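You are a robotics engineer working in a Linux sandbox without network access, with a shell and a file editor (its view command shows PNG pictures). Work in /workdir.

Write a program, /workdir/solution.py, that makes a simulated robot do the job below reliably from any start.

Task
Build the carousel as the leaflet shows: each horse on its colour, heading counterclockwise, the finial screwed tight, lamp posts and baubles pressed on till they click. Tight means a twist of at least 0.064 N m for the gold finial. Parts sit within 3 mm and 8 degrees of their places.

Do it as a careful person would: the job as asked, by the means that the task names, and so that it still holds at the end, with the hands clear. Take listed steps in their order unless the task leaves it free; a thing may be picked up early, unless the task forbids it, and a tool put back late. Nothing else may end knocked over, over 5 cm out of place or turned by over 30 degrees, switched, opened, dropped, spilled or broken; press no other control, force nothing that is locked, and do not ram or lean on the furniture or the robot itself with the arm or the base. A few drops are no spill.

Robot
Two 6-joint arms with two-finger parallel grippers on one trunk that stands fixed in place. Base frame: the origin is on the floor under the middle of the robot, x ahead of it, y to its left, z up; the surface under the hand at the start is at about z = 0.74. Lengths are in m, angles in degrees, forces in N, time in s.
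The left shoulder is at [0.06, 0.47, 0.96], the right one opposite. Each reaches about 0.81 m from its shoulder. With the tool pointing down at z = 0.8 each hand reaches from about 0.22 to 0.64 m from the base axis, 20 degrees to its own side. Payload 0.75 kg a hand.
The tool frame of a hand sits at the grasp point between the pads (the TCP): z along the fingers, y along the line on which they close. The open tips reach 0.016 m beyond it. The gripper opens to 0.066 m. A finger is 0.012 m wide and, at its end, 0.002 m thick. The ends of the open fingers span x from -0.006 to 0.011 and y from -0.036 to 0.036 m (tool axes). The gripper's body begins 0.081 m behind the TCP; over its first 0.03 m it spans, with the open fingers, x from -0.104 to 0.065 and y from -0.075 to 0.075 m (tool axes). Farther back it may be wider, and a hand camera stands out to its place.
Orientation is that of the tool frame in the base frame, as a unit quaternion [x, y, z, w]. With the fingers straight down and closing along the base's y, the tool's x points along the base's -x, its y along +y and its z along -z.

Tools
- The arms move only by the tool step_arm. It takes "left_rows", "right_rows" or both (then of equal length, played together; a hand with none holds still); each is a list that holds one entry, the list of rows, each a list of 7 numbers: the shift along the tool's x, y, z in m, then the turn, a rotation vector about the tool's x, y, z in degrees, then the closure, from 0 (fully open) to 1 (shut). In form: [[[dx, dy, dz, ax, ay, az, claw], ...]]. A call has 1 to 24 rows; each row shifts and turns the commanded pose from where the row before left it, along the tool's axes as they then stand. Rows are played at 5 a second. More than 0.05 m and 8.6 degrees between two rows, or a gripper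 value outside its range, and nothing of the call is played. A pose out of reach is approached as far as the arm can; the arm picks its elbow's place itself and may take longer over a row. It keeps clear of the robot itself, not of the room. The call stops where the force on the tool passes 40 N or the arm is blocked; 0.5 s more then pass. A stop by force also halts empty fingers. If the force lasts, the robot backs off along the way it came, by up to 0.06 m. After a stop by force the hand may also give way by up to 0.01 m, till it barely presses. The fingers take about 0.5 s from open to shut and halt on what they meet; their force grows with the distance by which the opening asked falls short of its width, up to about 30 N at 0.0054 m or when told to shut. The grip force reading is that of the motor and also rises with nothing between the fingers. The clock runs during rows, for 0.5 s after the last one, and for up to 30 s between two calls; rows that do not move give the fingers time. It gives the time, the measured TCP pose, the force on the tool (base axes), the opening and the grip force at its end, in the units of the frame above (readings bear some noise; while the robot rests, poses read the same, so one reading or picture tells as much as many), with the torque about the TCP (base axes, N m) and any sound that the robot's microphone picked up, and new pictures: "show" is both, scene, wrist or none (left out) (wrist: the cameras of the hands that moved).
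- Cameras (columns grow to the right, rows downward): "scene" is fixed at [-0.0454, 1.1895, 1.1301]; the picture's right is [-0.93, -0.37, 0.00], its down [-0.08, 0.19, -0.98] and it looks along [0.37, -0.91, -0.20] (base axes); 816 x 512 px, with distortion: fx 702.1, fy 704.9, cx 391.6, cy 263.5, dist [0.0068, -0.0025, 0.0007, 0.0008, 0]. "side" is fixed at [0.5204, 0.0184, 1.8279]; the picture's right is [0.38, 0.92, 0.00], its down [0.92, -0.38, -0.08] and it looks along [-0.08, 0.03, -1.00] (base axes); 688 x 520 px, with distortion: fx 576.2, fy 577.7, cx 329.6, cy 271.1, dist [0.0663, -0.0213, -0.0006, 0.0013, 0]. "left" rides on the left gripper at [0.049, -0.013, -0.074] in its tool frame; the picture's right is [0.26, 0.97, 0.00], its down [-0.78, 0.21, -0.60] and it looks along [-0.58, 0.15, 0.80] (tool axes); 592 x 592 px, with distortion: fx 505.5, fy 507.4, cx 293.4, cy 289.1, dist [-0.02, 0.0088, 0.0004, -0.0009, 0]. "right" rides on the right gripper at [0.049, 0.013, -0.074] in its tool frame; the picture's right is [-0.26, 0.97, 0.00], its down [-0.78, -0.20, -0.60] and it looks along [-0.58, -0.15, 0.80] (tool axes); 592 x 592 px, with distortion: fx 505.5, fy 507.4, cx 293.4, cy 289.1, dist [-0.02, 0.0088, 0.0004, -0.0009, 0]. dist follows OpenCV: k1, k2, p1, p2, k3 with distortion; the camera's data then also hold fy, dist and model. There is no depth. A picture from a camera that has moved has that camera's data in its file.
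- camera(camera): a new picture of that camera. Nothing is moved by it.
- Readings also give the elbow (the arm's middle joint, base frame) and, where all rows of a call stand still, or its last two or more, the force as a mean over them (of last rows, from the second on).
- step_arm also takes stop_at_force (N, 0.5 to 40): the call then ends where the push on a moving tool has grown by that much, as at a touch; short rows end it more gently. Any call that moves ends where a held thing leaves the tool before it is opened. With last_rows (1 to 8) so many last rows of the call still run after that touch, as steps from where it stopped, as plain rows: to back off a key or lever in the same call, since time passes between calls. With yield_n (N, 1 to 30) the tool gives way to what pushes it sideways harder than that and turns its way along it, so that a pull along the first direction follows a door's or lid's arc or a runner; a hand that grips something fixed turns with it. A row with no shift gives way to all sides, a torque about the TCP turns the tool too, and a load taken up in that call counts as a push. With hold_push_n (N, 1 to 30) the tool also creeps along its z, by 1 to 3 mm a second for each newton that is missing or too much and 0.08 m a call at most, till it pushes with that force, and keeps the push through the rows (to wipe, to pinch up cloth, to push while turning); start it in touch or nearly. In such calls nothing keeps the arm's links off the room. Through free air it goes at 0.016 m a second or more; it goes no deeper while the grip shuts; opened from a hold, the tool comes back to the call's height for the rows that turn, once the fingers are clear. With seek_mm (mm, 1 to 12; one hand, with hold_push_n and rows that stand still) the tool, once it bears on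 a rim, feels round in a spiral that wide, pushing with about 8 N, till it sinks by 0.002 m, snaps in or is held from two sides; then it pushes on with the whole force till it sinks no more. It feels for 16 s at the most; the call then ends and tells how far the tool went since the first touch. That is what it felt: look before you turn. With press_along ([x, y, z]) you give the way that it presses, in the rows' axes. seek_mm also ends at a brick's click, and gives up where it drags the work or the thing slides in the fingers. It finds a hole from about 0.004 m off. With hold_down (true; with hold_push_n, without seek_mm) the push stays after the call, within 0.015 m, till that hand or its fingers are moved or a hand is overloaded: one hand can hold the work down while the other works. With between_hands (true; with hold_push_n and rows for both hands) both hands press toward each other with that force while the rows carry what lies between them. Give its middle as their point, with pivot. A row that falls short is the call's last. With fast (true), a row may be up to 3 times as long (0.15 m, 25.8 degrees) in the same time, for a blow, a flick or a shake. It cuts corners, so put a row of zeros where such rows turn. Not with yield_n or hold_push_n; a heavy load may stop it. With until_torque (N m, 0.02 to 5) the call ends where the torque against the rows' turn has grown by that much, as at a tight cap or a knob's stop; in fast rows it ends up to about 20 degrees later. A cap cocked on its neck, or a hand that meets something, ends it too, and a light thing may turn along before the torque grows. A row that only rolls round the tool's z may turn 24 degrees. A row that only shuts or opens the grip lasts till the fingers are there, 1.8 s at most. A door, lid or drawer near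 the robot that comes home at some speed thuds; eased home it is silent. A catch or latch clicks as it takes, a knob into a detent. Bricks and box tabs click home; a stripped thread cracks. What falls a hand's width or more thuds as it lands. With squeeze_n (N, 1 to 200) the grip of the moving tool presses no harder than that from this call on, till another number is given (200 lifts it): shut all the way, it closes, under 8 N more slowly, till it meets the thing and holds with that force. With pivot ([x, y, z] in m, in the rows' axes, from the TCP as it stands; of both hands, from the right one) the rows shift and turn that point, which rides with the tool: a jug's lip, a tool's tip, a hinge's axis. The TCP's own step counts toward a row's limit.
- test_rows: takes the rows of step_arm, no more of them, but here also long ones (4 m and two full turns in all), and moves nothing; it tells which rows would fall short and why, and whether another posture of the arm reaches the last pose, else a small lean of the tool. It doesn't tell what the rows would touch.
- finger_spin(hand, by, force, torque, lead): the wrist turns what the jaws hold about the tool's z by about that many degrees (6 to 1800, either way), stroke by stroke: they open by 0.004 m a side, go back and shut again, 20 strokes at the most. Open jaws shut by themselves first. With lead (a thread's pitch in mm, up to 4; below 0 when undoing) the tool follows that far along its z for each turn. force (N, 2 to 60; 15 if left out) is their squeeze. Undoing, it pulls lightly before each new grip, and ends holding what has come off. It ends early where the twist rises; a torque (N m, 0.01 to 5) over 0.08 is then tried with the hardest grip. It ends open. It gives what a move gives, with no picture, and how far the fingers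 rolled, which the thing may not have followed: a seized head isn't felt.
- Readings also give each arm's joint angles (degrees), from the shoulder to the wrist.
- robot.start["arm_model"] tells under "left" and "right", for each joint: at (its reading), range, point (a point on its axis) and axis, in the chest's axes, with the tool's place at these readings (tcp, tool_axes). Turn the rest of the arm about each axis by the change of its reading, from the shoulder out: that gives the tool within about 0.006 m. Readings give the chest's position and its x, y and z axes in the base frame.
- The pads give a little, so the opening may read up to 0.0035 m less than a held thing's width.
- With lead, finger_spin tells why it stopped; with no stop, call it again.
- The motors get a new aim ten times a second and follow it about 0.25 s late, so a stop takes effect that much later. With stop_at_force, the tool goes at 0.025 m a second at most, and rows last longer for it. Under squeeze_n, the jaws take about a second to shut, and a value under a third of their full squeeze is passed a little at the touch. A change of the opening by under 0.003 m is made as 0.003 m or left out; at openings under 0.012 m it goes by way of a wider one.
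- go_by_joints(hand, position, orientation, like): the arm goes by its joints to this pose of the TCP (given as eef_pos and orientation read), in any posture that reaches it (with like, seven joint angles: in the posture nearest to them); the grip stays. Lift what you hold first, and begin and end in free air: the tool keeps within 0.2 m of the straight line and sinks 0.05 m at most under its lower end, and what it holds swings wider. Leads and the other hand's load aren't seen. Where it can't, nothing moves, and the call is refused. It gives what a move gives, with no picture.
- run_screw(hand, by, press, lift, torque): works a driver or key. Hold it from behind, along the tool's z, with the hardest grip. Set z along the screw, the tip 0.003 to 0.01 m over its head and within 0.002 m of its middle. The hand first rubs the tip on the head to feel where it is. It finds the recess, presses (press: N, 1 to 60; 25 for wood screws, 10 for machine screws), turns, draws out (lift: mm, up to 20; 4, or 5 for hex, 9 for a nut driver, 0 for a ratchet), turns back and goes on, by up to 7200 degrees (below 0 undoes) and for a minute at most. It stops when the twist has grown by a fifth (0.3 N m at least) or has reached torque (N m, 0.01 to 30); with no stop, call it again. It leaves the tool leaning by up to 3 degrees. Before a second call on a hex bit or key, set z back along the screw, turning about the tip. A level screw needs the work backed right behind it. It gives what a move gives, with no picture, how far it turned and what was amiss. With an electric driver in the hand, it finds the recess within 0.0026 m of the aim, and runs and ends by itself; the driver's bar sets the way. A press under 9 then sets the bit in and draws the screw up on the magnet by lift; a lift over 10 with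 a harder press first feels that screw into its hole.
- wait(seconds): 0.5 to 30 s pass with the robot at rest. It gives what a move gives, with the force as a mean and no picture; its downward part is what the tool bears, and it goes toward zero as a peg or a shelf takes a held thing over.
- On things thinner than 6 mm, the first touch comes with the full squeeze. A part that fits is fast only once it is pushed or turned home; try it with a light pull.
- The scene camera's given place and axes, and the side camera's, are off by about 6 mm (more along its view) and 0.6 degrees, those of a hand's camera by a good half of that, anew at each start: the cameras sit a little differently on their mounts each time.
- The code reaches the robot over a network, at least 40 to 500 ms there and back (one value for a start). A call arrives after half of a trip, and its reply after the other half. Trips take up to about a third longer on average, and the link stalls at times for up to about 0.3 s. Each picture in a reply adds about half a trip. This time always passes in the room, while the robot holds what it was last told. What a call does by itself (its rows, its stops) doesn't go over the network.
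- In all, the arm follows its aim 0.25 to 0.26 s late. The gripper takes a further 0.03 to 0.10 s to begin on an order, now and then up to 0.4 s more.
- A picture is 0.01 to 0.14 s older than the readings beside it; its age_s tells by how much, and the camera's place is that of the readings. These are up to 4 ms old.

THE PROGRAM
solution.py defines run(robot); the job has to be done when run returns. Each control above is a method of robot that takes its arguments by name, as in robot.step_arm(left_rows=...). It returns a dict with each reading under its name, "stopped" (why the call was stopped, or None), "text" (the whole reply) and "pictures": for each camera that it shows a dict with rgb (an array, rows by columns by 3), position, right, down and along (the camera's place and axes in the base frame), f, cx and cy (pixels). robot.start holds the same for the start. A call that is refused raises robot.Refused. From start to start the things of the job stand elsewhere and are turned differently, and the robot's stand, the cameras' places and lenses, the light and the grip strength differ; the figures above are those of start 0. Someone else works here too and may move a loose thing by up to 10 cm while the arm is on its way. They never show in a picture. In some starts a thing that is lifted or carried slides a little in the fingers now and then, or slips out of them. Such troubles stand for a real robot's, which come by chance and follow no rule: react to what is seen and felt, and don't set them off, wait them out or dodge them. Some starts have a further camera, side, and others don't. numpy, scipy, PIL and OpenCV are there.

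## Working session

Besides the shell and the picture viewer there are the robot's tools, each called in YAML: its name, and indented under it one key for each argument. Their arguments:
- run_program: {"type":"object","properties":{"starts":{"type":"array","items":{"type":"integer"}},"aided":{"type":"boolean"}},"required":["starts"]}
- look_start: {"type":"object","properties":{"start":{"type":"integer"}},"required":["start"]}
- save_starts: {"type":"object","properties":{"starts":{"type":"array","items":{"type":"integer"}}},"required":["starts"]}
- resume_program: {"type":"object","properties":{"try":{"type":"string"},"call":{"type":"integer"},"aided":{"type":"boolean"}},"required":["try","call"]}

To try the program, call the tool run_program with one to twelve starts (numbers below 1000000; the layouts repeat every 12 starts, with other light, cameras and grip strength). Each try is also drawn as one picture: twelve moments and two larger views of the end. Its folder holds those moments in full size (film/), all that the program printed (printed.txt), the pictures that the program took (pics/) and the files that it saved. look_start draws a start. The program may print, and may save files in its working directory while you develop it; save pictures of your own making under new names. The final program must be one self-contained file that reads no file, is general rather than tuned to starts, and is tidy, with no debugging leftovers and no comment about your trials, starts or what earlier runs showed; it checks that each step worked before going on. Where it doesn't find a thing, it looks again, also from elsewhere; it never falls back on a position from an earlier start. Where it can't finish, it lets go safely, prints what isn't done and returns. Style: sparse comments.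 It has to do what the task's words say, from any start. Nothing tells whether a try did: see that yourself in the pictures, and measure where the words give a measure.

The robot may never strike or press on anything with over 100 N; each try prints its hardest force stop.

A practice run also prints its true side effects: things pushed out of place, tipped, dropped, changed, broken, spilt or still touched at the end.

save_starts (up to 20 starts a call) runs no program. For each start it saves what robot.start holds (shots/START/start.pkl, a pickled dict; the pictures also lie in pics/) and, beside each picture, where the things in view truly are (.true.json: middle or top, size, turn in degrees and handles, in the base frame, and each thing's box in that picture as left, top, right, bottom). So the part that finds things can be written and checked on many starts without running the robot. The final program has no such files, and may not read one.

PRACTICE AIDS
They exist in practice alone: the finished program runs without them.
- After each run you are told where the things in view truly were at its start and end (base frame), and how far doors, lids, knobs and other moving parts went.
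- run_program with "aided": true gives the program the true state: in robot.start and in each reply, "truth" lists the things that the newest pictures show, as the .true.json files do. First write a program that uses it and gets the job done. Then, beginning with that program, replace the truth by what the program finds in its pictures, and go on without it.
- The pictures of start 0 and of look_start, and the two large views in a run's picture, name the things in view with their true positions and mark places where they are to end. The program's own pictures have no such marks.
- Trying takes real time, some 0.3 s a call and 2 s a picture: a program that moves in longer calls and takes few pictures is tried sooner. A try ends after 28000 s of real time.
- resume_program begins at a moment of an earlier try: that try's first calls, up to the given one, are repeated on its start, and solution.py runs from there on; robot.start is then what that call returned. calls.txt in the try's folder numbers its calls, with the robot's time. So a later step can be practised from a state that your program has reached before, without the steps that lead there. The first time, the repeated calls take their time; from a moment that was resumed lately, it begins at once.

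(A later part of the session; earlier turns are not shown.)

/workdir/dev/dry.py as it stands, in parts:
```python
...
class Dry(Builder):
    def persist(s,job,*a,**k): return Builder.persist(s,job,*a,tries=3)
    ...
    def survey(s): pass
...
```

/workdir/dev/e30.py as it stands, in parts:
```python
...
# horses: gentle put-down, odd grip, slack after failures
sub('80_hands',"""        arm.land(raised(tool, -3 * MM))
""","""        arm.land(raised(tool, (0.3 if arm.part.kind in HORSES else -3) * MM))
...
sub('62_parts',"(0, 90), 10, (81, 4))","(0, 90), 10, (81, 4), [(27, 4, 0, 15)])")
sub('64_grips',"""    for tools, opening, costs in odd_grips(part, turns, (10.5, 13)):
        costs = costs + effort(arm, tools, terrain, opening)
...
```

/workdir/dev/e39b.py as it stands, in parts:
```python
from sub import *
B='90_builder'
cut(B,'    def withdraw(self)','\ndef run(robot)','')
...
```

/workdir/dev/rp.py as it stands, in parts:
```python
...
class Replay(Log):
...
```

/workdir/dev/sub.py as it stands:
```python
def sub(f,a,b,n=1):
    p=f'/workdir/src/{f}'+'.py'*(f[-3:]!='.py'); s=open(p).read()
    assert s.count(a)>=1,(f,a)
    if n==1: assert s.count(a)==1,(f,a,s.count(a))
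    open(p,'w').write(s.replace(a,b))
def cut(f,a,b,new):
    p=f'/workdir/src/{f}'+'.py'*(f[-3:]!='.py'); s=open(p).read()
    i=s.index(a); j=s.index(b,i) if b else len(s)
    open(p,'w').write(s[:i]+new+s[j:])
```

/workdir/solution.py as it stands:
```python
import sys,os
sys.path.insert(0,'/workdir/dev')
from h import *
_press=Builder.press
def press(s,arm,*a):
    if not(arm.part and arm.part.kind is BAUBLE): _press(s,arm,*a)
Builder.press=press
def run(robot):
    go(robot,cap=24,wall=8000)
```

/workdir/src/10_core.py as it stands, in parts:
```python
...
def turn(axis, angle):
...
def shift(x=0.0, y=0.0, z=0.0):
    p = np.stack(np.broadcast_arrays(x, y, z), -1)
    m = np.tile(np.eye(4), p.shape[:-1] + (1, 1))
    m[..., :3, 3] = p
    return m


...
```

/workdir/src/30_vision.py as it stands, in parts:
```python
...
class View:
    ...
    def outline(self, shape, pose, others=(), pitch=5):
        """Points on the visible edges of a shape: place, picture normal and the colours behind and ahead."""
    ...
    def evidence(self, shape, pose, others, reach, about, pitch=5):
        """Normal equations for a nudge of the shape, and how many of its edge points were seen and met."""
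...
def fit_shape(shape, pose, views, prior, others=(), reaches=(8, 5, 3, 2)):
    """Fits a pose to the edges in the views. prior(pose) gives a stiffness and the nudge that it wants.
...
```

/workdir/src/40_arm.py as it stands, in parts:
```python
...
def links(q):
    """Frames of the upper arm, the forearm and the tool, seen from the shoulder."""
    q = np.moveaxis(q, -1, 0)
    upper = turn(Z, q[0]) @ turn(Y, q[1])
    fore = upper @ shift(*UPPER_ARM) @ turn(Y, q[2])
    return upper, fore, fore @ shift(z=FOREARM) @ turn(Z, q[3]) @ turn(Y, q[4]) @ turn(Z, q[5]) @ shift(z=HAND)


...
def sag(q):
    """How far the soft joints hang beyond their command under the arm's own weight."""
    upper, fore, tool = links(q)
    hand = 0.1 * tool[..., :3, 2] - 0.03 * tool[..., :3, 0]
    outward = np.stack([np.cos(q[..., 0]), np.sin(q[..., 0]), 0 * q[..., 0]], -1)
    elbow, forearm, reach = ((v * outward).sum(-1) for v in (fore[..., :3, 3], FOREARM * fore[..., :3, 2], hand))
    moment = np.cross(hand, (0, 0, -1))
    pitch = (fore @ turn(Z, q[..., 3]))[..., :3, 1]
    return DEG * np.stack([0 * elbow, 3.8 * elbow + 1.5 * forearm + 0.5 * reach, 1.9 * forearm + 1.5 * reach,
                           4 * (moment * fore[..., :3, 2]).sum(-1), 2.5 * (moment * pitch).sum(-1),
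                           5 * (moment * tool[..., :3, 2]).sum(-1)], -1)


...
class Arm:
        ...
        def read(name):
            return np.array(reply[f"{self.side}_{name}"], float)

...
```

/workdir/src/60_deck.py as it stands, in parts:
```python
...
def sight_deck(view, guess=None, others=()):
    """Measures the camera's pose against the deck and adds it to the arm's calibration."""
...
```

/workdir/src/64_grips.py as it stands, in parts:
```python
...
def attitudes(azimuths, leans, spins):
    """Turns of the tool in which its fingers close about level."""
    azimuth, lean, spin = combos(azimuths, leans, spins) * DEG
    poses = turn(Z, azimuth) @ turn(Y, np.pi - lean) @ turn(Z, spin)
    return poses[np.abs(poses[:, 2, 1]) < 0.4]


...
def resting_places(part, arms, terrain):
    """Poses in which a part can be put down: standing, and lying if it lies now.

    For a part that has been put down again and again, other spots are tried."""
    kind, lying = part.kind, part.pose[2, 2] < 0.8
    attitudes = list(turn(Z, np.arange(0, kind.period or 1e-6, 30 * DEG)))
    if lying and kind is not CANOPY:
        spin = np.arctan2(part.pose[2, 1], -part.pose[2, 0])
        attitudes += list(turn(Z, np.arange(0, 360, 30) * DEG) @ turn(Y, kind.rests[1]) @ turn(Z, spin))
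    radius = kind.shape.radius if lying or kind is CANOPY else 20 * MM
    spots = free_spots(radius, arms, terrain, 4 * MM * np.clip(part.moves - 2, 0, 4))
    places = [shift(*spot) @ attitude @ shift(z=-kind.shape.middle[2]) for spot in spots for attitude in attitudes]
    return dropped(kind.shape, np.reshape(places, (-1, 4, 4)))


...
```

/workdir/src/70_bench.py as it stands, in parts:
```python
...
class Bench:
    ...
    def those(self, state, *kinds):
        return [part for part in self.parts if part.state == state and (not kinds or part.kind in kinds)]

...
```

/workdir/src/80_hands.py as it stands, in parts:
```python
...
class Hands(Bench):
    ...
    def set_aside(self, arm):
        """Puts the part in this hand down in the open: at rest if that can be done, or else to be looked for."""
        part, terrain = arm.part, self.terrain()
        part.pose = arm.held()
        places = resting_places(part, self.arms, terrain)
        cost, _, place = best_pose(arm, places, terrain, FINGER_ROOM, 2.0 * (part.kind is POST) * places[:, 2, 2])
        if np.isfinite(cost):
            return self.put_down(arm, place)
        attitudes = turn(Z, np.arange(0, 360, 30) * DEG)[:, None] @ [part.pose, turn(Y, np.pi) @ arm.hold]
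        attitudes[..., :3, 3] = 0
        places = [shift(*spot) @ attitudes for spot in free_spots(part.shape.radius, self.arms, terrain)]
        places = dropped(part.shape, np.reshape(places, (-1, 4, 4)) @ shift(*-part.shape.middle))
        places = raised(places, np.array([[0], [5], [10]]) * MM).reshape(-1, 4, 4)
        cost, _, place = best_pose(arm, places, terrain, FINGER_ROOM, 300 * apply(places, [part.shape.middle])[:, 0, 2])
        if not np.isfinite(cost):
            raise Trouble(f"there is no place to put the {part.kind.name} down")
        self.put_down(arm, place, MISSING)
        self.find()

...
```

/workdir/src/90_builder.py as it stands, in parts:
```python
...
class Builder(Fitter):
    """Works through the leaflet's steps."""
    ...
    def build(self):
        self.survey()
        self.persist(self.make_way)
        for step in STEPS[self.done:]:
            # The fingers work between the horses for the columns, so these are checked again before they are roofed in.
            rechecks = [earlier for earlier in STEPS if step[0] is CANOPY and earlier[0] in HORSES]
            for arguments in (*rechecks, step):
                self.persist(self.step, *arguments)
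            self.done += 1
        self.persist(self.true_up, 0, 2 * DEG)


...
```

```bash
cd /workdir; sed -n '1,/^def horse/p' src/20_shapes.py; cat src/30_vision.py
```

```text
# ---------------------------------------------------------------- shapes (given in mm)

WOOD, GREY, GOLD, WHITE, PURPLE, TEAL, PINK, BLACK, PALE, OTHER, HOLE = range(11)
TABLE_Z, TRAY_Z = -50 * MM, -38 * MM
TRAY_LOW, TRAY_HIGH = np.array([-105, -329]) * MM, np.array([125, 329]) * MM
DECK_RADIUS, KEY_SPOT = 79 * MM, np.array([90, 0, -22.5]) * MM
TRAY_SOCKETS, SOCKET_DEPTH = combos((5, -60), (-140, -225, -295)).T * MM, 7 * MM
TRAY_PEGS = [(80, y) for y in (-130, -180, -230, -280)] + [(102, y) for y in (139, 191, 243, 295)] + [(-15, 295)]
PATCHES = (PURPLE, WHITE, PINK, TEAL)


def placed(m, faces):
    return [(apply(m, corners), colour) for corners, colour in faces]


def lathe(profile, sides=24):
    """Faces of a turned body. Rows are (radius, height[, colours of the band that ends there])."""
    a = np.arange(sides + 1) * 2 * np.pi / sides
    rings = [np.c_[r * np.cos(a), r * np.sin(a), np.full(sides + 1, z)] for r, z, *_ in profile]
    faces, colours = [], None
    for row, low, high in zip(profile[1:], rings, rings[1:]):
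        colours = row[2:] or colours
        for k in range(sides):
            faces.append((np.array([low[k], low[k + 1], high[k + 1], high[k]]), colours[k * len(colours) // sides]))
    return faces


def decal(outline, z, colour):
    return [(np.c_[outline, np.full(len(outline), z)], colour)]


def hull(low, high, colour):
    """Faces of the body between two counterclockwise convex outlines."""
    low, high = np.array(low, float), np.array(high, float)
    walls = [np.array([low[k - 1], low[k], high[k], high[k - 1]]) for k in range(len(low))]
    return [(corners, colour) for corners in walls + [low[::-1], high]]


def prism(outline, z0, z1, colour):
    return hull(decal(outline, z0, colour)[0][0], decal(outline, z1, colour)[0][0], colour)


def oblong(x0, x1, y0, y1):
    return [(x0, y0), (x1, y0), (x1, y1), (x0, y1)]


def square(half):
    return oblong(-half, half, -half, half)


def disc(radius, sides=16):
    a = np.arange(sides) * 2 * np.pi / sides
    return radius * np.c_[np.cos(a), np.sin(a)]


def slab(outline, y0, y1, colour):
    """A side outline (x, z) drawn out along y."""
    return placed(turn(X, np.pi / 2), prism(outline, -y1, -y0, colour))


class Shape:
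    """A triangle mesh with its edges, an even sprinkle of surface points and the tips that it can rest on."""

    def __init__(self, faces, spacing=3.0):
        fans = [((c[0], c[k], c[k + 1]), colour) for c, colour in faces for k in range(1, len(c) - 1)]
        corners = np.array([f[0] for f in fans]) * MM
        across = np.cross(corners[:, 1] - corners[:, 0], corners[:, 2] - corners[:, 0])
        real = norm(across, axis=1) > 1e-10
        self.corners, self.normals = corners[real], unit(across[real])
        self.colours = np.array([f[1] for f in fans])[real]
        users = {}
        for index, triangle in enumerate(np.round(self.corners, 6)):
            for k in range(3):
                users.setdefault(tuple(sorted((tuple(triangle[k - 1]), tuple(triangle[k])))), []).append(index)
        self.edges = np.array(list(users))
        self.sides = np.array([(u[0], u[-1]) for u in users.values()])
        a, b = self.sides.T
        self.creased = (self.normals[a] * self.normals[b]).sum(1) < 0.6
        self.marked = (a == b) | (self.colours[a] != self.colours[b])
        area = norm(across[real], axis=1) / 2
        rng = np.random.default_rng(0)
        count = int(6 * area.sum() / (spacing * MM) ** 2) + 300
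        owner = rng.choice(len(area), count, p=area / area.sum())
        points = (rng.dirichlet(np.ones(3), count)[:, :, None] * self.corners[owner]).sum(1)
        keep = np.unique(np.floor(points / (spacing * MM)), axis=0, return_index=True)[1]
        keep = rng.permutation(keep)
        self.points, self.owner = points[keep], owner[keep]
        self.vertices = np.unique(np.round(self.corners.reshape(-1, 3), 6), axis=0)
        self.tips = self.vertices[ConvexHull(self.vertices).vertices]
        self.middle = (self.vertices.min(0) + self.vertices.max(0)) / 2
        self.radius = norm(self.vertices - self.middle, axis=1).max()


def post_shape():
    return Shape(lathe([(0, 0), (2.2, 0, HOLE), (6.8, 0, GOLD), (6.8, 8), (2.3, 12), (2.3, 27), (6.5, 29, WHITE),
                        (6.5, 40), (6.8, 40.05, GOLD), (6.8, 41.5), (1, 45.7), (0, 46)]), 2)


def bauble_shape():
    return Shape(lathe([(0, 0), (2.2, 0, HOLE), (7, 0, PURPLE), (7, 9), (7.8, 11.3), (8.15, 14), (7.1, 18),
                        (4.7, 20.9), (0, 22.6)]), 2)


def finial_shape():
    return Shape(lathe([(0, 0), (11.9, 0, GOLD), (11.9, 12), (4, 16), (7.8, 20), (7.8, 24), (3.9, 29), (0.7, 35), (0, 35)]), 2)


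def barrel_faces(colour):
    return lathe([(0, 10), (16.1, 10, colour), (17.05, 11), (17.05, 11.9), (17.2, 11.95, GOLD), (17.2, 15.05),
                  (17.05, 15.1, colour), (17.05, 44.9), (17.2, 44.95, GOLD), (17.2, 48.1), (17.05, 48.15, colour),
                  (17.05, 49.1), (16.1, 50.1), (0, 50.1)], 32)


def key_faces(colour):
    """The square tenon of a column, and the lower one's socket."""
    tenon = hull(np.c_[square(6.5), [0] * 4], np.c_[square(8), [1.5] * 4], PALE)[:5] + prism(square(8), 1.5, 10, PALE)[:4]
    return tenon + (decal(square(8.4), 50.15, HOLE) if colour == TEAL else [])


def column_shape(colour):
    rod = lathe([(2.9, 50), (2.9, 103, GOLD), (2, 104), (0, 104)], 12) if colour == WHITE else []
    return Shape(barrel_faces(colour) + key_faces(colour) + rod, 2.5)


def horse_shape(colour):

# ---------------------------------------------------------------- pictures

# Colour and its share, then middle and spread of log(r/g), log(b/g) and log brightness, with the tray as neutral grey.
SHADES = np.array([
    (WOOD, 0.75, 0.15, -0.28, 0.58, 0.03, 0.035, 0.12),
    (WOOD, 0.25, 0.17, -0.31, 0.25, 0.03, 0.04, 0.3),
    (GREY, 0.8, 0, 0, 0.03, 0.025, 0.025, 0.15),
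    (GREY, 0.2, 0.02, -0.02, -0.3, 0.03, 0.035, 0.2),
    (GOLD, 0.12, 0.12, -0.55, 0.6, 0.08, 0.15, 0.15),
    (GOLD, 0.55, 0.29, -0.8, 0.2, 0.05, 0.12, 0.3),
    (GOLD, 0.33, 0.4, -1, 0.05, 0.07, 0.18, 0.3),
    (WHITE, 0.35, 0.04, -0.16, 0.62, 0.03, 0.04, 0.15),
    (WHITE, 0.4, 0.01, -0.05, 0.65, 0.03, 0.04, 0.13),
    (WHITE, 0.25, 0.08, -0.16, 0.2, 0.05, 0.06, 0.25),
    (PURPLE, 1, 0.31, 0.55, 0.2, 0.06, 0.1, 0.35),
    (TEAL, 1, -0.7, -0.1, 0.1, 0.25, 0.05, 0.35),
    (PINK, 1, 0.62, 0.2, 0.45, 0.1, 0.08, 0.3),
    (BLACK, 1, 0.08, -0.11, -0.95, 0.06, 0.06, 0.3),
])
WOOD_TINT = np.array([0.56, 0.4, 0.12])
HUE_BINS, LIGHT_BINS = 0.25 * np.sinh(np.linspace(-2.7, 2, 70)), np.linspace(-1.8, 1, 26)


def colour_odds():
    """The odds of each colour for every bin of the three features."""
    features = combos(HUE_BINS, HUE_BINS, LIGHT_BINS).T
    odds = np.zeros((HOLE + 1, len(features)), np.float32)
    for colour, share, *row in SHADES:
        off = (((features - row[:3]) / row[3:]) ** 2).sum(1)
        odds[int(colour)] += share * (1 + off / 8) ** -5.5 / np.prod(row[3:])
    odds[OTHER] += 0.5
    odds /= odds.sum(0)
    odds[PALE] = odds[WHITE] + odds[GREY]
    return odds


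ODDS = colour_odds()


def cast(origin, rays, scene):
    """For each ray: distance, colour and index of the first of the scene's (shape, pose) pairs that it meets."""
    far = np.full(len(rays), np.inf)
    colour, which = np.full(len(rays), -1), np.full(len(rays), -1)
    for index, (shape, pose) in enumerate(scene):
        eye, own = (origin - pose[:3, 3]) @ pose[:3, :3], rays @ pose[:3, :3]
        near = np.flatnonzero(norm(np.cross(own, shape.middle - eye), axis=1) < shape.radius)
        corners = shape.corners - eye
        front = (corners[:, 0] * shape.normals).sum(1) < -1e-9
        if not len(near) or not front.any():
            continue
        a, b, c = corners[front].transpose(1, 0, 2)
        volume = (a * np.cross(b, c)).sum(1, keepdims=True)
        u, v, w = (np.float32(own[near]) @ np.float32(np.cross(p, q) / volume).T for p, q in ((b, c), (c, a), (a, b)))
        closeness = np.where(np.minimum(np.minimum(u, v), w) >= -1e-4, u + v + w, 0)
        first = closeness.argmax(1)
        distance = 1 / (closeness[np.arange(len(near)), first] + 1e-9)
        nearer = distance < np.minimum(far[near], 10)
        hit = near[nearer]
        far[hit], colour[hit], which[hit] = distance[nearer], shape.colours[front][first[nearer]], index
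    return far, colour, which


def not_behind(things, eye, points):
    """Those (shape, pose) pairs that are not the background of these points."""
    far, _, which = cast(eye, unit(points - eye), things)
    beyond = np.sign(far - norm(points - eye, axis=1))
    return [thing for index, thing in enumerate(things) if beyond[which == index].sum() < 0.15 * len(points)]


def ground(points):
    """Height of the table, the tray or the deck under these points."""
    x, y = points[..., 0], points[..., 1]
    on_tray = (x > TRAY_LOW[0]) & (x < TRAY_HIGH[0]) & (y > TRAY_LOW[1]) & (y < TRAY_HIGH[1])
    return np.where(x * x + y * y < DECK_RADIUS ** 2, 0, np.where(on_tray, TRAY_Z, TABLE_Z))


class View:
    """One picture, freed of distortion, with the pose of its camera."""

    def __init__(self, picture):
        self.focal = np.array([picture["f"], picture.get("fy", picture["f"])])
        self.centre = np.array([picture["cx"], picture["cy"]])
        lens = np.array([[self.focal[0], 0, self.centre[0]], [0, self.focal[1], self.centre[1]], [0, 0, 1]])
        self.rgb = cv2.undistort(picture["rgb"], lens, np.array(picture.get("dist", np.zeros(5)), float))
        self.size = np.array(self.rgb.shape[1::-1])
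        u, _, vt = np.linalg.svd(np.c_[picture["right"], picture["down"], picture["along"]])
        self.read = frame(u @ vt, picture["position"])
        self.pose = self.read
        self.shades = self.covered = None
        self.screens = []

    def project(self, points):
        local = (points - self.pose[:3, 3]) @ self.pose[:3, :3]
        return local[..., :2] / np.maximum(local[..., 2:], 1e-3) * self.focal + self.centre

    def rays(self, pixels):
        flat = (np.asarray(pixels, float) - self.centre) / self.focal
        return unit(np.concatenate([flat, np.ones(flat.shape[:-1] + (1,))], -1)) @ self.pose[:3, :3].T

    def on_level(self, pixels, z):
        rays = self.rays(pixels)
        return self.pose[:3, 3] + rays * (z - self.pose[2, 3]) / np.minimum(rays[..., 2:], -1e-3)

    def holds(self, pixels, margin=2):
        return ((pixels > margin) & (pixels < self.size - 1 - margin)).all(-1)

    def white_point(self):
        """Log colour of the tray in this picture's light, judged from the tray and table in view."""
        pixels = combos(range(8, self.size[0], 10), range(8, self.size[1], 10)).T.astype(int)
        shade = np.log(self.rgb[pixels[:, 1], pixels[:, 0]] + 6.0)
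        points = self.on_level(pixels, TRAY_Z)
        bare = (np.abs(points[:, :2] - (-0.05, 0)) < (0.24, 0.55)).all(1) & (shade.max(1) > 4.2)
        warmth = shade[:, 0] - shade[:, 2]
        tray = bare & (ground(points) == TRAY_Z) & (warmth < 0.25) & (norm(points[:, :2], axis=1) > 0.1)
        table = bare & (ground(points) == TABLE_Z) & (warmth > 0.25) & (shade[:, 0] < np.log(256))
        votes = np.r_[shade[tray], shade[table] - WOOD_TINT]
        return np.median(votes, 0) if len(votes) > 150 else None

    def features(self, white):
        shade = np.log(cv2.GaussianBlur(np.float32(self.rgb), (0, 0), 0.8) + 6) - np.float32(white)
        return np.dstack([shade[..., 0] - shade[..., 1], shade[..., 2] - shade[..., 1], shade.max(2)])

    def classify(self, white):
        bins = [np.searchsorted((edges[1:] + edges[:-1]) / 2, feature)
                for edges, feature in zip((HUE_BINS, HUE_BINS, LIGHT_BINS), np.moveaxis(self.features(white), 2, 0))]
        self.shades = np.int32((bins[0] * len(HUE_BINS) + bins[1]) * len(LIGHT_BINS) + bins[2])

    def index(self, pixels):
        index = np.clip(pixels + 0.5, 0, self.size - 1).astype(int)
        return index[..., 1], index[..., 0]

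    def share(self, pixels, colours):
        """How surely each pixel has the given colour."""
        return ODDS[colours, self.shades[self.index(pixels)]]

    def cover(self, things):
        """Marks where these (shape, pose) pairs and the fingers stand in the picture."""
        self.covered = np.zeros(self.rgb.shape[:2], np.uint8)
        for shape, pose in [*things, *self.screens]:
            corners = apply(pose, shape.corners)
            facing = ((self.pose[:3, 3] - corners[:, 0]) * (shape.normals @ pose[:3, :3].T)).sum(1) > 0
            ahead = ((corners - self.pose[:3, 3]) @ self.pose[:3, 2]).max(1) > 0.01
            if self.holds(self.project(corners), -200).any():
                for triangle in np.int32(np.clip(self.project(corners[facing & ahead]), -3e4, 3e4)):
                    cv2.fillConvexPoly(self.covered, triangle, 1)
        self.covered = cv2.dilate(self.covered, np.ones((3, 3), np.uint8))

    def shows(self, pixels):
        return self.holds(pixels) & (self.covered[self.index(pixels)] == 0)

    def outline(self, shape, pose, others=(), pitch=5):
        """Points on the visible edges of a shape: place, picture normal and the colours behind and ahead."""
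        eye = self.pose[:3, 3]
        facing = (((eye - pose[:3, 3]) @ pose[:3, :3] - shape.corners[:, 0]) * shape.normals).sum(1) > 0
        a, b = facing[shape.sides.T]
        ends = apply(pose, shape.edges[(a != b) | (a & shape.marked)].reshape(-1, 3)).reshape(-1, 2, 3)
        ends = ends[((ends - eye) @ self.pose[:3, 2] > 0.01).any(1)]
        reach = np.maximum(norm(ends.mean(1) - eye, axis=1), 0.03)
        across = norm(np.cross(ends[:, 1] - ends[:, 0], unit(ends.mean(1) - eye)), axis=1)
        marks = np.r_[0, np.cumsum(across / reach * self.focal[0])]
        along = np.arange(pitch / 2, marks[-1], max(pitch, marks[-1] / 700))
        edge = np.searchsorted(marks, along) - 1
        step = ends[edge, 1] - ends[edge, 0]
        points = ends[edge, 0] + step * ((along - marks[edge]) / np.diff(marks)[edge])[:, None]
        pixels = self.project(points)
        tangents = unit(self.project(points + unit(step) * 1e-4) - pixels)
        normals = tangents[:, ::-1] * (1, -1)
        inside = self.holds(pixels, 5)
        points, pixels, normals = points[inside], pixels[inside], normals[inside]
        scene = [(shape, pose), *others, *self.screens]
        rays = self.rays(np.r_[pixels - 1.2 * normals, pixels + 1.2 * normals])
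        far, colour, which = (v.reshape(2, -1) for v in cast(eye, rays, scene))
        depth = norm(points - eye, axis=1)
        own = (which == 0) & (np.abs(far - depth) < 0.004 + 0.012 * depth)
        clear = (far > depth - 0.002) | own
        keep = own.any(0) & clear.all(0) & (colour[0] != colour[1])
        colour = np.where((which == 0) | (colour == colour[::-1]), colour, -1)
        keep &= ((colour >= 0) & (colour != OTHER)).any(0)
        return points[keep], normals[keep], colour[:, keep]

    def match(self, points, normals, colours, reach):
        """Looks along each normal for the edge; gives its pixel and a weight from 0 to 1."""
        steps = np.arange(-reach - 4, reach + 4.1)
        pixels = self.project(points)
        line = pixels[:, None] + normals[:, None] * steps[:, None]
        aside = normals[:, None, ::-1] * (1, -1)
        profile = np.log(6 + sum(cv2.remap(self.rgb, np.float32(line + k * aside), None, cv2.INTER_LINEAR)
                                 / 3 for k in (-1.2, 0, 1.2)))
        linear = np.exp(profile)
        slope = linear[:, 2:] - linear[:, :-2]
        slope = norm(slope, axis=2) + norm(slope - slope.mean(2, keepdims=True), axis=2)
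        strength = slope[:, 3:-3]

        def sides(values):
            n = len(steps) - 8
            return ((values[:, 1:1 + n] + values[:, 2:2 + n]) / 2, (values[:, 6:6 + n] + values[:, 7:7 + n]) / 2)

        fit = np.zeros_like(strength)
        light = sides(profile.mean(2))
        for side, colour in enumerate(colours):
            found = sides(self.share(line, np.maximum(colour, 0)[:, None]))
            contrast = np.where((colour == HOLE)[:, None], np.clip(3 * (light[1 - side] - light[side]), 0, 1),
                                found[side] * (1 - found[1 - side]))
            fit = np.maximum(fit, contrast * ((colour >= 0) & (colour != OTHER))[:, None])
        dark = np.maximum(*sides(self.share(line, BLACK))) * ~np.isin(colours, (BLACK, HOLE, OTHER)).any(0)[:, None]
        peak = (strength >= slope[:, 2:-4]) & (strength > slope[:, 4:-2]) & self.holds(line[:, 4:-4])
        merit = peak * (0.08 + 0.92 * fit) * (1 - 0.9 * dark) * np.minimum(strength / 25, 1)
        best = (merit * np.sqrt(strength) * np.exp(-0.7 * (steps[4:-4] / reach) ** 2)).argmax(1)
        rows = np.arange(len(points))
        before, top, after = (slope[rows, best + 3 + k] for k in (-1, 0, 1))
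        offset = steps[best + 4] + np.clip(0.5 * (before - after) / (before - 2 * top + after - 1e-6), -1, 1)
        return pixels + normals * offset[:, None], merit[rows, best]

    def slopes(self, points, normals, about):
        """How far each point moves along its picture normal per nudge of its body about a point."""
        local = (points - self.pose[:3, 3]) @ self.pose[:3, :3]
        pull = normals * self.focal / local[:, 2:]
        pull = np.c_[pull, -(pull * local[:, :2]).sum(1) / local[:, 2]] @ self.pose[:3, :3].T
        return np.c_[pull, np.cross(points - about, pull)]

    def evidence(self, shape, pose, others, reach, about, pitch=5):
        """Normal equations for a nudge of the shape, and how many of its edge points were seen and met."""
        points, normals, colours = self.outline(shape, pose, others, pitch)
        if len(points) < 4:
            return np.zeros((0, 6)), np.zeros(0), np.zeros(0)
        found, weight = self.match(points, normals, colours, reach)
        return self.slopes(points, normals, about), ((found - self.project(points)) * normals).sum(1), weight


def solve(slopes, offsets, weights, stiffness, pull, reach):
    """Robust least squares for a nudge; the prior has this stiffness and wants the nudge `pull`."""
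    nudge, noise = np.zeros(6), max(0.5, reach / 5)
    for scale in (4, 2.5, 1.5, 1):
        w = weights / (1 + ((offsets - slopes @ nudge) / (noise * scale)) ** 2) ** 2 / noise ** 2 / 4
        firmness = slopes.T @ (w[:, None] * slopes) + stiffness
        nudge = np.linalg.solve(firmness, slopes.T @ (w * offsets) + stiffness @ pull)
    return nudge, firmness


def fit_shape(shape, pose, views, prior, others=(), reaches=(8, 5, 3, 2)):
    """Fits a pose to the edges in the views. prior(pose) gives a stiffness and the nudge that it wants.

    Returns the pose, the share of edge points that were met, their number, and the pose's stiffness."""
    for reach in reaches:
        about = apply(pose, shape.middle[None])[0]
        slopes, offsets, weights = (np.concatenate(v) for v in zip(*(
            view.evidence(shape, pose, others, reach, about) for view in views)))
        nudge, firmness = solve(slopes, offsets, weights, *prior(pose), reach)
        pose = shift(*about) @ twist(nudge) @ shift(*-about) @ pose
    met = np.minimum(2 * weights, 1) / (1 + ((offsets - slopes @ nudge) / 1.2) ** 4)
    return pose, met.sum() / (len(met) + 3), len(met), firmness
```

```bash
cd /workdir; cat src/60_deck.py; sed -n '130,$p' src/62_parts.py; cat build.py; python3 build.py; python3 - <<'EOF'
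import ast,re,collections
s=open('/workdir/solution.py').read(); t=ast.parse(s)
names=collections.Counter(re.findall(r'[A-Za-z_]\w*',s))
defs=[n.name for n in ast.walk(t) if isinstance(n,(ast.FunctionDef,ast.ClassDef))]
tops=[x.id for n in t.body if isinstance(n,ast.Assign) for tg in n.targets for x in ast.walk(tg) if isinstance(x,ast.Name)]
used=collections.Counter([n.id for n in ast.walk(t) if isinstance(n,ast.Name) and isinstance(n.ctx,ast.Load)]+[n.attr for n in ast.walk(t) if isinstance(n,ast.Attribute) and isinstance(n.ctx,ast.Load)])
print('unused',[d for d in defs+tops if not used[d] and d not in('run','__init__')])
print('attrs',{n.attr for n in ast.walk(t) if isinstance(n,ast.Attribute) and isinstance(n.ctx,ast.Store) and not used[n.attr]})
for f in ast.walk(t):
    if isinstance(f,ast.FunctionDef):
        loads={n.id for n in ast.walk(f) if isinstance(n,ast.Name) and isinstance(n.ctx,ast.Load)}
        st={n.id for n in ast.walk(f) if isinstance(n,ast.Name) and isinstance(n.ctx,ast.Store)}|{a.arg for a in f.args.args}
        u=st-loads-{'_','self'}
        if u: print(f.name,u)
print(len(s.splitlines()),max(map(len,s.splitlines())),sum(len(l)>125 for l in s.splitlines()))
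print([l.strip() for l in s.splitlines() if '#' in l and '-----' not in l])
EOF
```

```text
# ---------------------------------------------------------------- finding the deck

def deck_pattern(yaw, step):
    """Weights for the colours of the deck's top as seen from above, turned by yaw."""
    xy = np.moveaxis(np.mgrid[-26:27, -26:27], 0, -1).reshape(-1, 2) * step
    eye = np.array([0, 0, 2.0])
    colour = cast(eye, unit(np.c_[xy, 0 * xy[:, 0]] - eye), [(DECK, turn(Z, yaw))])[1].reshape(53, 53)
    top = (colour >= 0) & (colour != HOLE)
    return {c: np.float32((colour == c) / (colour == c).sum() - (c != WOOD) * 2 * (top & (colour != c)) / top.sum())
            for c in (WOOD, PURPLE, TEAL, PINK)}


def spot_deck(view, span, yaws, step=3 * MM):
    """Where the deck's colours fit best, as a pose, or None."""
    half = round(span / step) + 26
    xy = np.moveaxis(np.mgrid[-half:half + 1, -half:half + 1], 0, -1) * step
    pixels = view.project(np.dstack([xy, 0 * xy[..., 0]]))
    maps = {c: np.float32(view.share(pixels, c) * view.holds(pixels)) for c in (WOOD, PURPLE, TEAL, PINK)}
    best, pose = 1.7, None
    for yaw in yaws:
        score = sum(cv2.matchTemplate(maps[c], weights, cv2.TM_CCORR) for c, weights in deck_pattern(yaw, step).items())
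        if score.max() > best:
            i, j = np.unravel_index(score.argmax(), score.shape)
            best, pose = score.max(), shift(*xy[i + 26, j + 26]) @ turn(Z, yaw)
    return pose


def sight_deck(view, guess=None, others=()):
    """Measures the camera's pose against the deck and adds it to the arm's calibration."""
    start = np.eye(4) if guess is None else guess
    stiffness = np.diag(np.repeat([1 / 0.02, 1 / (4 * DEG)], 3) ** 2)
    reaches = (4, 3, 2) if guess is None else (14, 10, 7, 5, 3, 2, 2)
    pose, met, count, firmness = fit_shape(DECK, start, [view], lambda p: (stiffness, gap(p, start)), others, reaches)
    if met < 0.55 or met * count < 40:
        return None
    camera = inv(pose) @ view.pose
    lever = np.eye(6)
    lever[:3, 3:] = -np.cross(camera[:3, 3] - DECK.middle, np.eye(3))
    return camera, lever.T @ (firmness - 0.9 * stiffness) @ lever
def anchored(kind, start, spread=(5, 5, 5, 10, 10, 10), axes=None):
    """A prior for fit_shape that holds a part near the pose `start`, with this spread in mm and degrees
    along and about the frame `axes`, or about the part's middle."""
    middle = shift(*kind.shape.middle)
    axes = shift(*(start @ middle)[:3, 3]) if axes is None else axes
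    spread = np.array(spread) * np.repeat([MM, DEG], 3)

    def prior(pose):
        lever = np.eye(6)
        lever[:3, 3:] = np.cross(axes[:3, 3] - (pose @ middle)[:3, 3], np.eye(3))
        root = np.kron(np.eye(2), axes[:3, :3].T) @ lever / spread[:, None]
        stiffness = root.T @ root
        if not kind.period:
            stiffness[3:, 3:] += 1e6 * np.outer(pose[:3, 2], pose[:3, 2])
        return stiffness, gap(pose @ middle, start @ middle)
    return prior


def best_fit(fits):
    return max(fits, key=lambda fit: fit[1])


def search(kind, views, things, wanted, area, on_deck):
    """Poses of up to so many parts of a kind, in views that are covered by the things known so far."""
    found, guesses, shape = [], [], kind.shape
    for spot in colour_spots(kind.colour, views, area, 10 + 3 * wanted):
        near = best_views(spot, views, 5)
        if near:
            guesses.append((*guess_poses(kind, spot, near, 1500 if kind in HORSES else 400), near))
    guesses.sort(key=lambda guess: -guess[1])
    fits = []
    for poses, _, near in guesses[:5 + 2 * wanted]:
        poses, scores = climb(shape, poses, near)
        if scores[0] > 0.2:
            starts = [poses[0], *(p for p in poses[1:] if norm(p[:3, 2] - poses[0][:3, 2]) > 0.4)]
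            fits += [refine(kind, right_way_round(kind, start, near), near, things)
                     for start in starts + look_alikes(kind, poses[0])]
    for pose, quality in sorted(fits, key=lambda fit: -fit[1]):
        good = quality > 0.55 and pose[2, 3] > TRAY_Z / 2 if on_deck else quality > 0.35
        if len(found) < wanted and good and not any(overlap(shape, pose, shape, other) for other in found):
            found.append(pose)
    return found


def look_alikes(kind, pose):
    """Poses that are easily taken for this one."""
    if kind in BULKS:
        turns = [turn(Z, heading * DEG) @ turn(Y, tilt) for tilt in np.unique(kind.rests)
                 for heading in range(0, 360, 45 if np.sin(tilt) > 0.1 else 360)]
        return list(dropped(kind.shape, shift(*(pose @ BULKS[kind])[:3, 3]) @ turns @ inv(BULKS[kind])))
    if kind is POST and abs(pose[2, 2]) < 0.85 or kind in HORSES:
        middle = apply(pose, kind.shape.middle[None])[0]
        return [shift(*middle) @ turn(Z, np.pi) @ shift(*-middle) @ pose]
    if kind is UPPER and pose[2, 2] < 0.85:
        barrel = apply(pose, [BARREL.middle])[0]
        return list(shift(*barrel) @ turn(Z, np.array([-25, 25, 155, 180, 205]) * DEG) @ shift(*-barrel) @ pose)
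    return [pose @ turn(Z, 45 * DEG)] if kind is CANOPY else []


def right_way_round(kind, pose, views):
    """A part's pose, end for end if it is the lower column and the views show its pale tenon at the other end."""
    def paleness(pose):
        points, total = apply(pose, np.c_[disc(4), [10] * 16] * MM), 0
        for view in views:
            pixels = view.project(points)
            weight = np.clip(unit(points - view.pose[:3, 3]) @ pose[:3, 2] - 0.15, 0, 0.5) * view.shows(pixels)
            total += weight @ (view.share(pixels, PALE) + view.share(pixels, WOOD) - 0.4)
        return total

    other = pose @ shift(z=60 * MM) @ turn(X, np.pi)
    return dropped(kind.shape, other[None])[0] if kind is LOWER and paleness(other) > paleness(pose) + 0.3 else pose


def refine(kind, start, views, things, prior=None, reaches=(7, 4, 3, 2)):
    """Fits a part's edges; gives the pose and how good it is, from 0 to 1."""
    near = [(shape, pose) for shape, pose in things if norm(pose[:3, 3] - start[:3, 3]) < 0.3]
    pose, met, _, _ = fit_shape(kind.shape, start, views[:4], prior or anchored(kind, start), near, reaches)
    return pose, np.sqrt(met * max(likeness(kind.shape, pose[None], views, 300)[0], 0))


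def squared(kind, pose, views, others, trust):
    """A column's pose, turned about its axis till its square ends lie on edges in the pictures.

    `trust` favours the turn that it has."""
    key = Shape([(corners, index % OTHER) for index, (corners, _) in enumerate(key_faces(kind.colour))])
    turns = np.arange(-45, 45)[:, None] * DEG
    poses = pose @ turn(Z, turns[:, 0])
    scores = np.zeros(len(poses))
    for view in views:
        shade = cv2.GaussianBlur(np.log(np.float32(view.rgb) + 20), (0, 0), 0.7)
        for index, turned in enumerate(poses):
            points, normals, _ = view.outline(key, turned, [(BARREL, pose), *others], 1.5)
            if len(points):
                a, b = (cv2.remap(shade, np.float32(view.project(points) + k * normals)[None], None, cv2.INTER_LINEAR)[0]
                        for k in (-1, 1))
                scores[index] += (np.sqrt(norm(a - b, axis=1).clip(0, 0.4)) - 0.22).sum()
    return poses[np.argmax(cv2.GaussianBlur(scores[:, None], (0, 0), 1.2)[:, 0] * (1 + trust * bell(turns, 6 * DEG)))]


def overlap(shape, pose, other, other_pose):
    """Whether two shapes stand in the same place."""
    distances = cKDTree(apply(other_pose, other.points)).query(apply(pose, shape.points[:200]))[0]
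    return (distances < 2.5 * MM).mean() > 0.2
import glob
open('/workdir/solution.py','w').write('\n'.join(open(f).read() for f in sorted(glob.glob('/workdir/src/[0-9]*.py'))))
unused []
attrs {'creased'}
sag {'upper'}
2558 127 5
['# Colour and its share, then middle and spread of log(r/g), log(b/g) and log brightness, with the tray as neutral grey.', "# Spread of the joint zeros, of the camera on its bracket and of the shoulder's place beside the deck.", '# The squat parts look much the same however they are turned about these points.', '# The canopy is set a little ahead, as screwing the finial down takes it along.', '# The kind of part, the kind that carries it and its pose on that.', '# The fingers work between the horses for the columns, so these are checked again before they are roofed in.']
```

```bash
cd /workdir/dev; grep -n "sight_deck\|creased\|evidence(" *.py ../src/*.py | grep -v "^t[0-9]" | head; cat > e40.py <<'EOF'
from sub import *
sub('20_shapes','''        self.creased = (self.normals[a] * self.normals[b]).sum(1) < 0.6
''','')
sub('40_arm','''    upper, fore, tool = links(q)
    hand =''','''    _, fore, tool = links(q)
    hand =''')
cut('60_deck','def sight_deck','    if met < 0.55','''def sight_deck(view, guess):
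    """The camera's pose as measured against the deck and the stiffness of that measurement, or None."""
    stiffness = np.diag(np.repeat([1 / 0.02, 1 / (4 * DEG)], 3) ** 2)
    pose, met, count, firmness = fit_shape(DECK, guess, [view], lambda p: (stiffness, gap(p, guess)),
                                           reaches=(14, 10, 7, 5, 3, 2, 2))
''')
sub('30_vision','''    def evidence(self, shape, pose, others, reach, about, pitch=5):
        """Normal equations for a nudge of the shape, and how many of its edge points were seen and met."""
        points, normals, colours = self.outline(shape, pose, others, pitch)''','''    def evidence(self, shape, pose, others, reach, about):
        """For each visible edge point of a shape its slopes, its offset from the edge in the picture and a weight."""
        points, normals, colours = self.outline(shape, pose, others)''')
sub('90_builder','for step in STEPS[self.done:]:','for step in STEPS:')
sub('64_grips','''    attitudes = list(turn(Z, np.arange(0, kind.period''','''    turns = list(turn(Z, np.arange(0, kind.period''')
sub('64_grips','''        attitudes += list(turn(Z''','''        turns += list(turn(Z''')
sub('64_grips','for spot in spots for attitude in attitudes]','for spot in spots for attitude in turns]')
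sub('80_hands','''        attitudes = turn(Z, np.arange(0, 360, 30) * DEG)[:, None] @ [part.pose, turn(Y, np.pi) @ arm.hold]
        attitudes[..., :3, 3] = 0
        places = [shift(*spot) @ attitudes for''','''        turns = turn(Z, np.arange(0, 360, 30) * DEG)[:, None] @ [part.pose, turn(Y, np.pi) @ arm.hold]
        turns[..., :3, 3] = 0
        places = [shift(*spot) @ turns for''')
EOF
python3 e40.py; (timeout 500 python3 dry.py 3 > /tmp/d0.txt 2>&1 &) ; cat rp.py | head -30; timeout 400 python3 dry.py 10 2>&1 | tail -5 | cut -c1-700; sleep 10; tail -5 /tmp/d0.txt | cut -c1-700
```

```text
../src/20_shapes.py:79:        self.creased = (self.normals[a] * self.normals[b]).sum(1) < 0.6
../src/30_vision.py:222:    def evidence(self, shape, pose, others, reach, about, pitch=5):
../src/30_vision.py:248:            view.evidence(shape, pose, others, reach, about) for view in views)))
../src/60_deck.py:29:def sight_deck(view, guess=None, others=()):
../src/70_bench.py:116:            sighting = guess is not None and sight_deck(view, guess)
../src/70_bench.py:137:            sighting = guess is not None and sight_deck(view, guess)
"""replays a run's logged replies through the code that made it (SRC=src_bakNN), from a step's checkpoint"""
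from an import *
class End(BaseException): pass
class Replay(Log):
    class Refused(Exception): pass
    def __init__(s,run,n):
        s.f=open(f'/workdir/runs/{run}/log.pkl','rb')
        for i in range(n+1):
            l=pickle.load(s.f)
            if l[2]: s.start=l[2]
        s.n=n
    def __getattr__(s,name):
        def g(**k):
            try: l=pickle.load(s.f)
            except EOFError: raise End('eof')
            s.n+=1
            if l[0]=='refused': raise s.Refused()
            if l[0]!=name or set(l[1])!=set(k): raise End('diverged at %d'%s.n)
            if l[2].get('truth') and l[2].get('pictures'): TRUE['last']=l[2]['truth']
            return l[2]
        return g
def steps(run):
    return [(int(m[1]),int(m[2]),float(m[3])) for m in (re.match(r' *(\d+) t\d+ +step (\d+) \w+ ck=([\d.]+)',l) for l in open(f'/workdir/runs/{run}/ev.txt')) if m]
def replay(run,which):
    for n,i,t in steps(run):
        if i in which:
            r=Replay(run,n); b=load_ck('/workdir/runs/%s/ck_%06.1f.pkl'%(run,t),r); b.run_=run
            try: b.step(*STEPS[i])
            except End as e: print(run,i,e)
            except Trouble as e: pass
10 done 16 cpu 78 sim 1454 calls 847 ba:l20 _ ba:r29 _ ba:l35 v lapo:r28 _ RAKE(109,49) piho:r46 ->(98,53) ->(103,64) ->(82,73) v piho:r53 ->(91,93) ->(96,104) v piho:r54 ->(65,118) v lapo:r0 _ lapo:r42 =46 lapo:r36 =53 lapo:l36 =53 lapo:r43 =47 puho:r24 =24 whho:r24 =25 teho:r14 =14 piho:r0 =0 loco:r15 =14 upco:r15 =15 ca:r40 =39 fi:l32 =54 stroke150 ba:l0 v ba:r15 =14 P15 ba:r11 =74 P33 ba:r36 =47 P15 ba:l10 =75 P25 
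3 done 16 cpu 70 sim 1373 calls 799 ba:l24 _ ba:l36 v ba:r22 _ lapo:r25 _ RAKE(110,-7) puho:r32 ->(100,11) v puho:r32 ->(83,41) ->(67,71) v lapo:r18 =47 lapo:r27 =61 lapo:r25 _ lapo:r28 =62 lapo:l40 _ lapo:r36 =54 puho:r24 =25 whho:r25 =24 teho:r15 =14 piho:r0 =0 loco:r14 =14 upco:r14 =15 ca:r32 =32 fi:l11 =75 stroke150 ba:l10 =74 P24 ba:l47 =46 P0 ba:r11 =74 P25 ba:r9 =74 P15 
```

```bash
cd /workdir/dev; timeout 550 python3 - <<'EOF'
from rp import *
r=Replay('039_start174',0); b=Builder(r)
try:
    b.survey(); print('survey ok',r.n,len(b.those(LOOSE))); b.persist(b.make_way); print('way ok',r.n); b.persist(b.step,*STEPS[0]); print('step ok',r.n)
except End as e: print(e)
EOF
grep -E "make_way|step [01] " ../runs/039_start174/ev.txt | cut -c1-60; cd ..; python3 build.py; rm -rf src_bak18; cp -r src src_bak18; cp solution.py solution_040.py; python3 -c "import solution; print('ok')"; grep -n "open(\|workdir\|pickle\|truth" solution.py
```

```text
survey ok 77 16
way ok 183
step ok 237
  77 t120 make_way ck=119.7
 183 t329 step 0 post ck=328.8 cpu59 wall503 mem484
 237 t416 step 1 post ck=416.4 cpu63 wall613 mem484
ok
```

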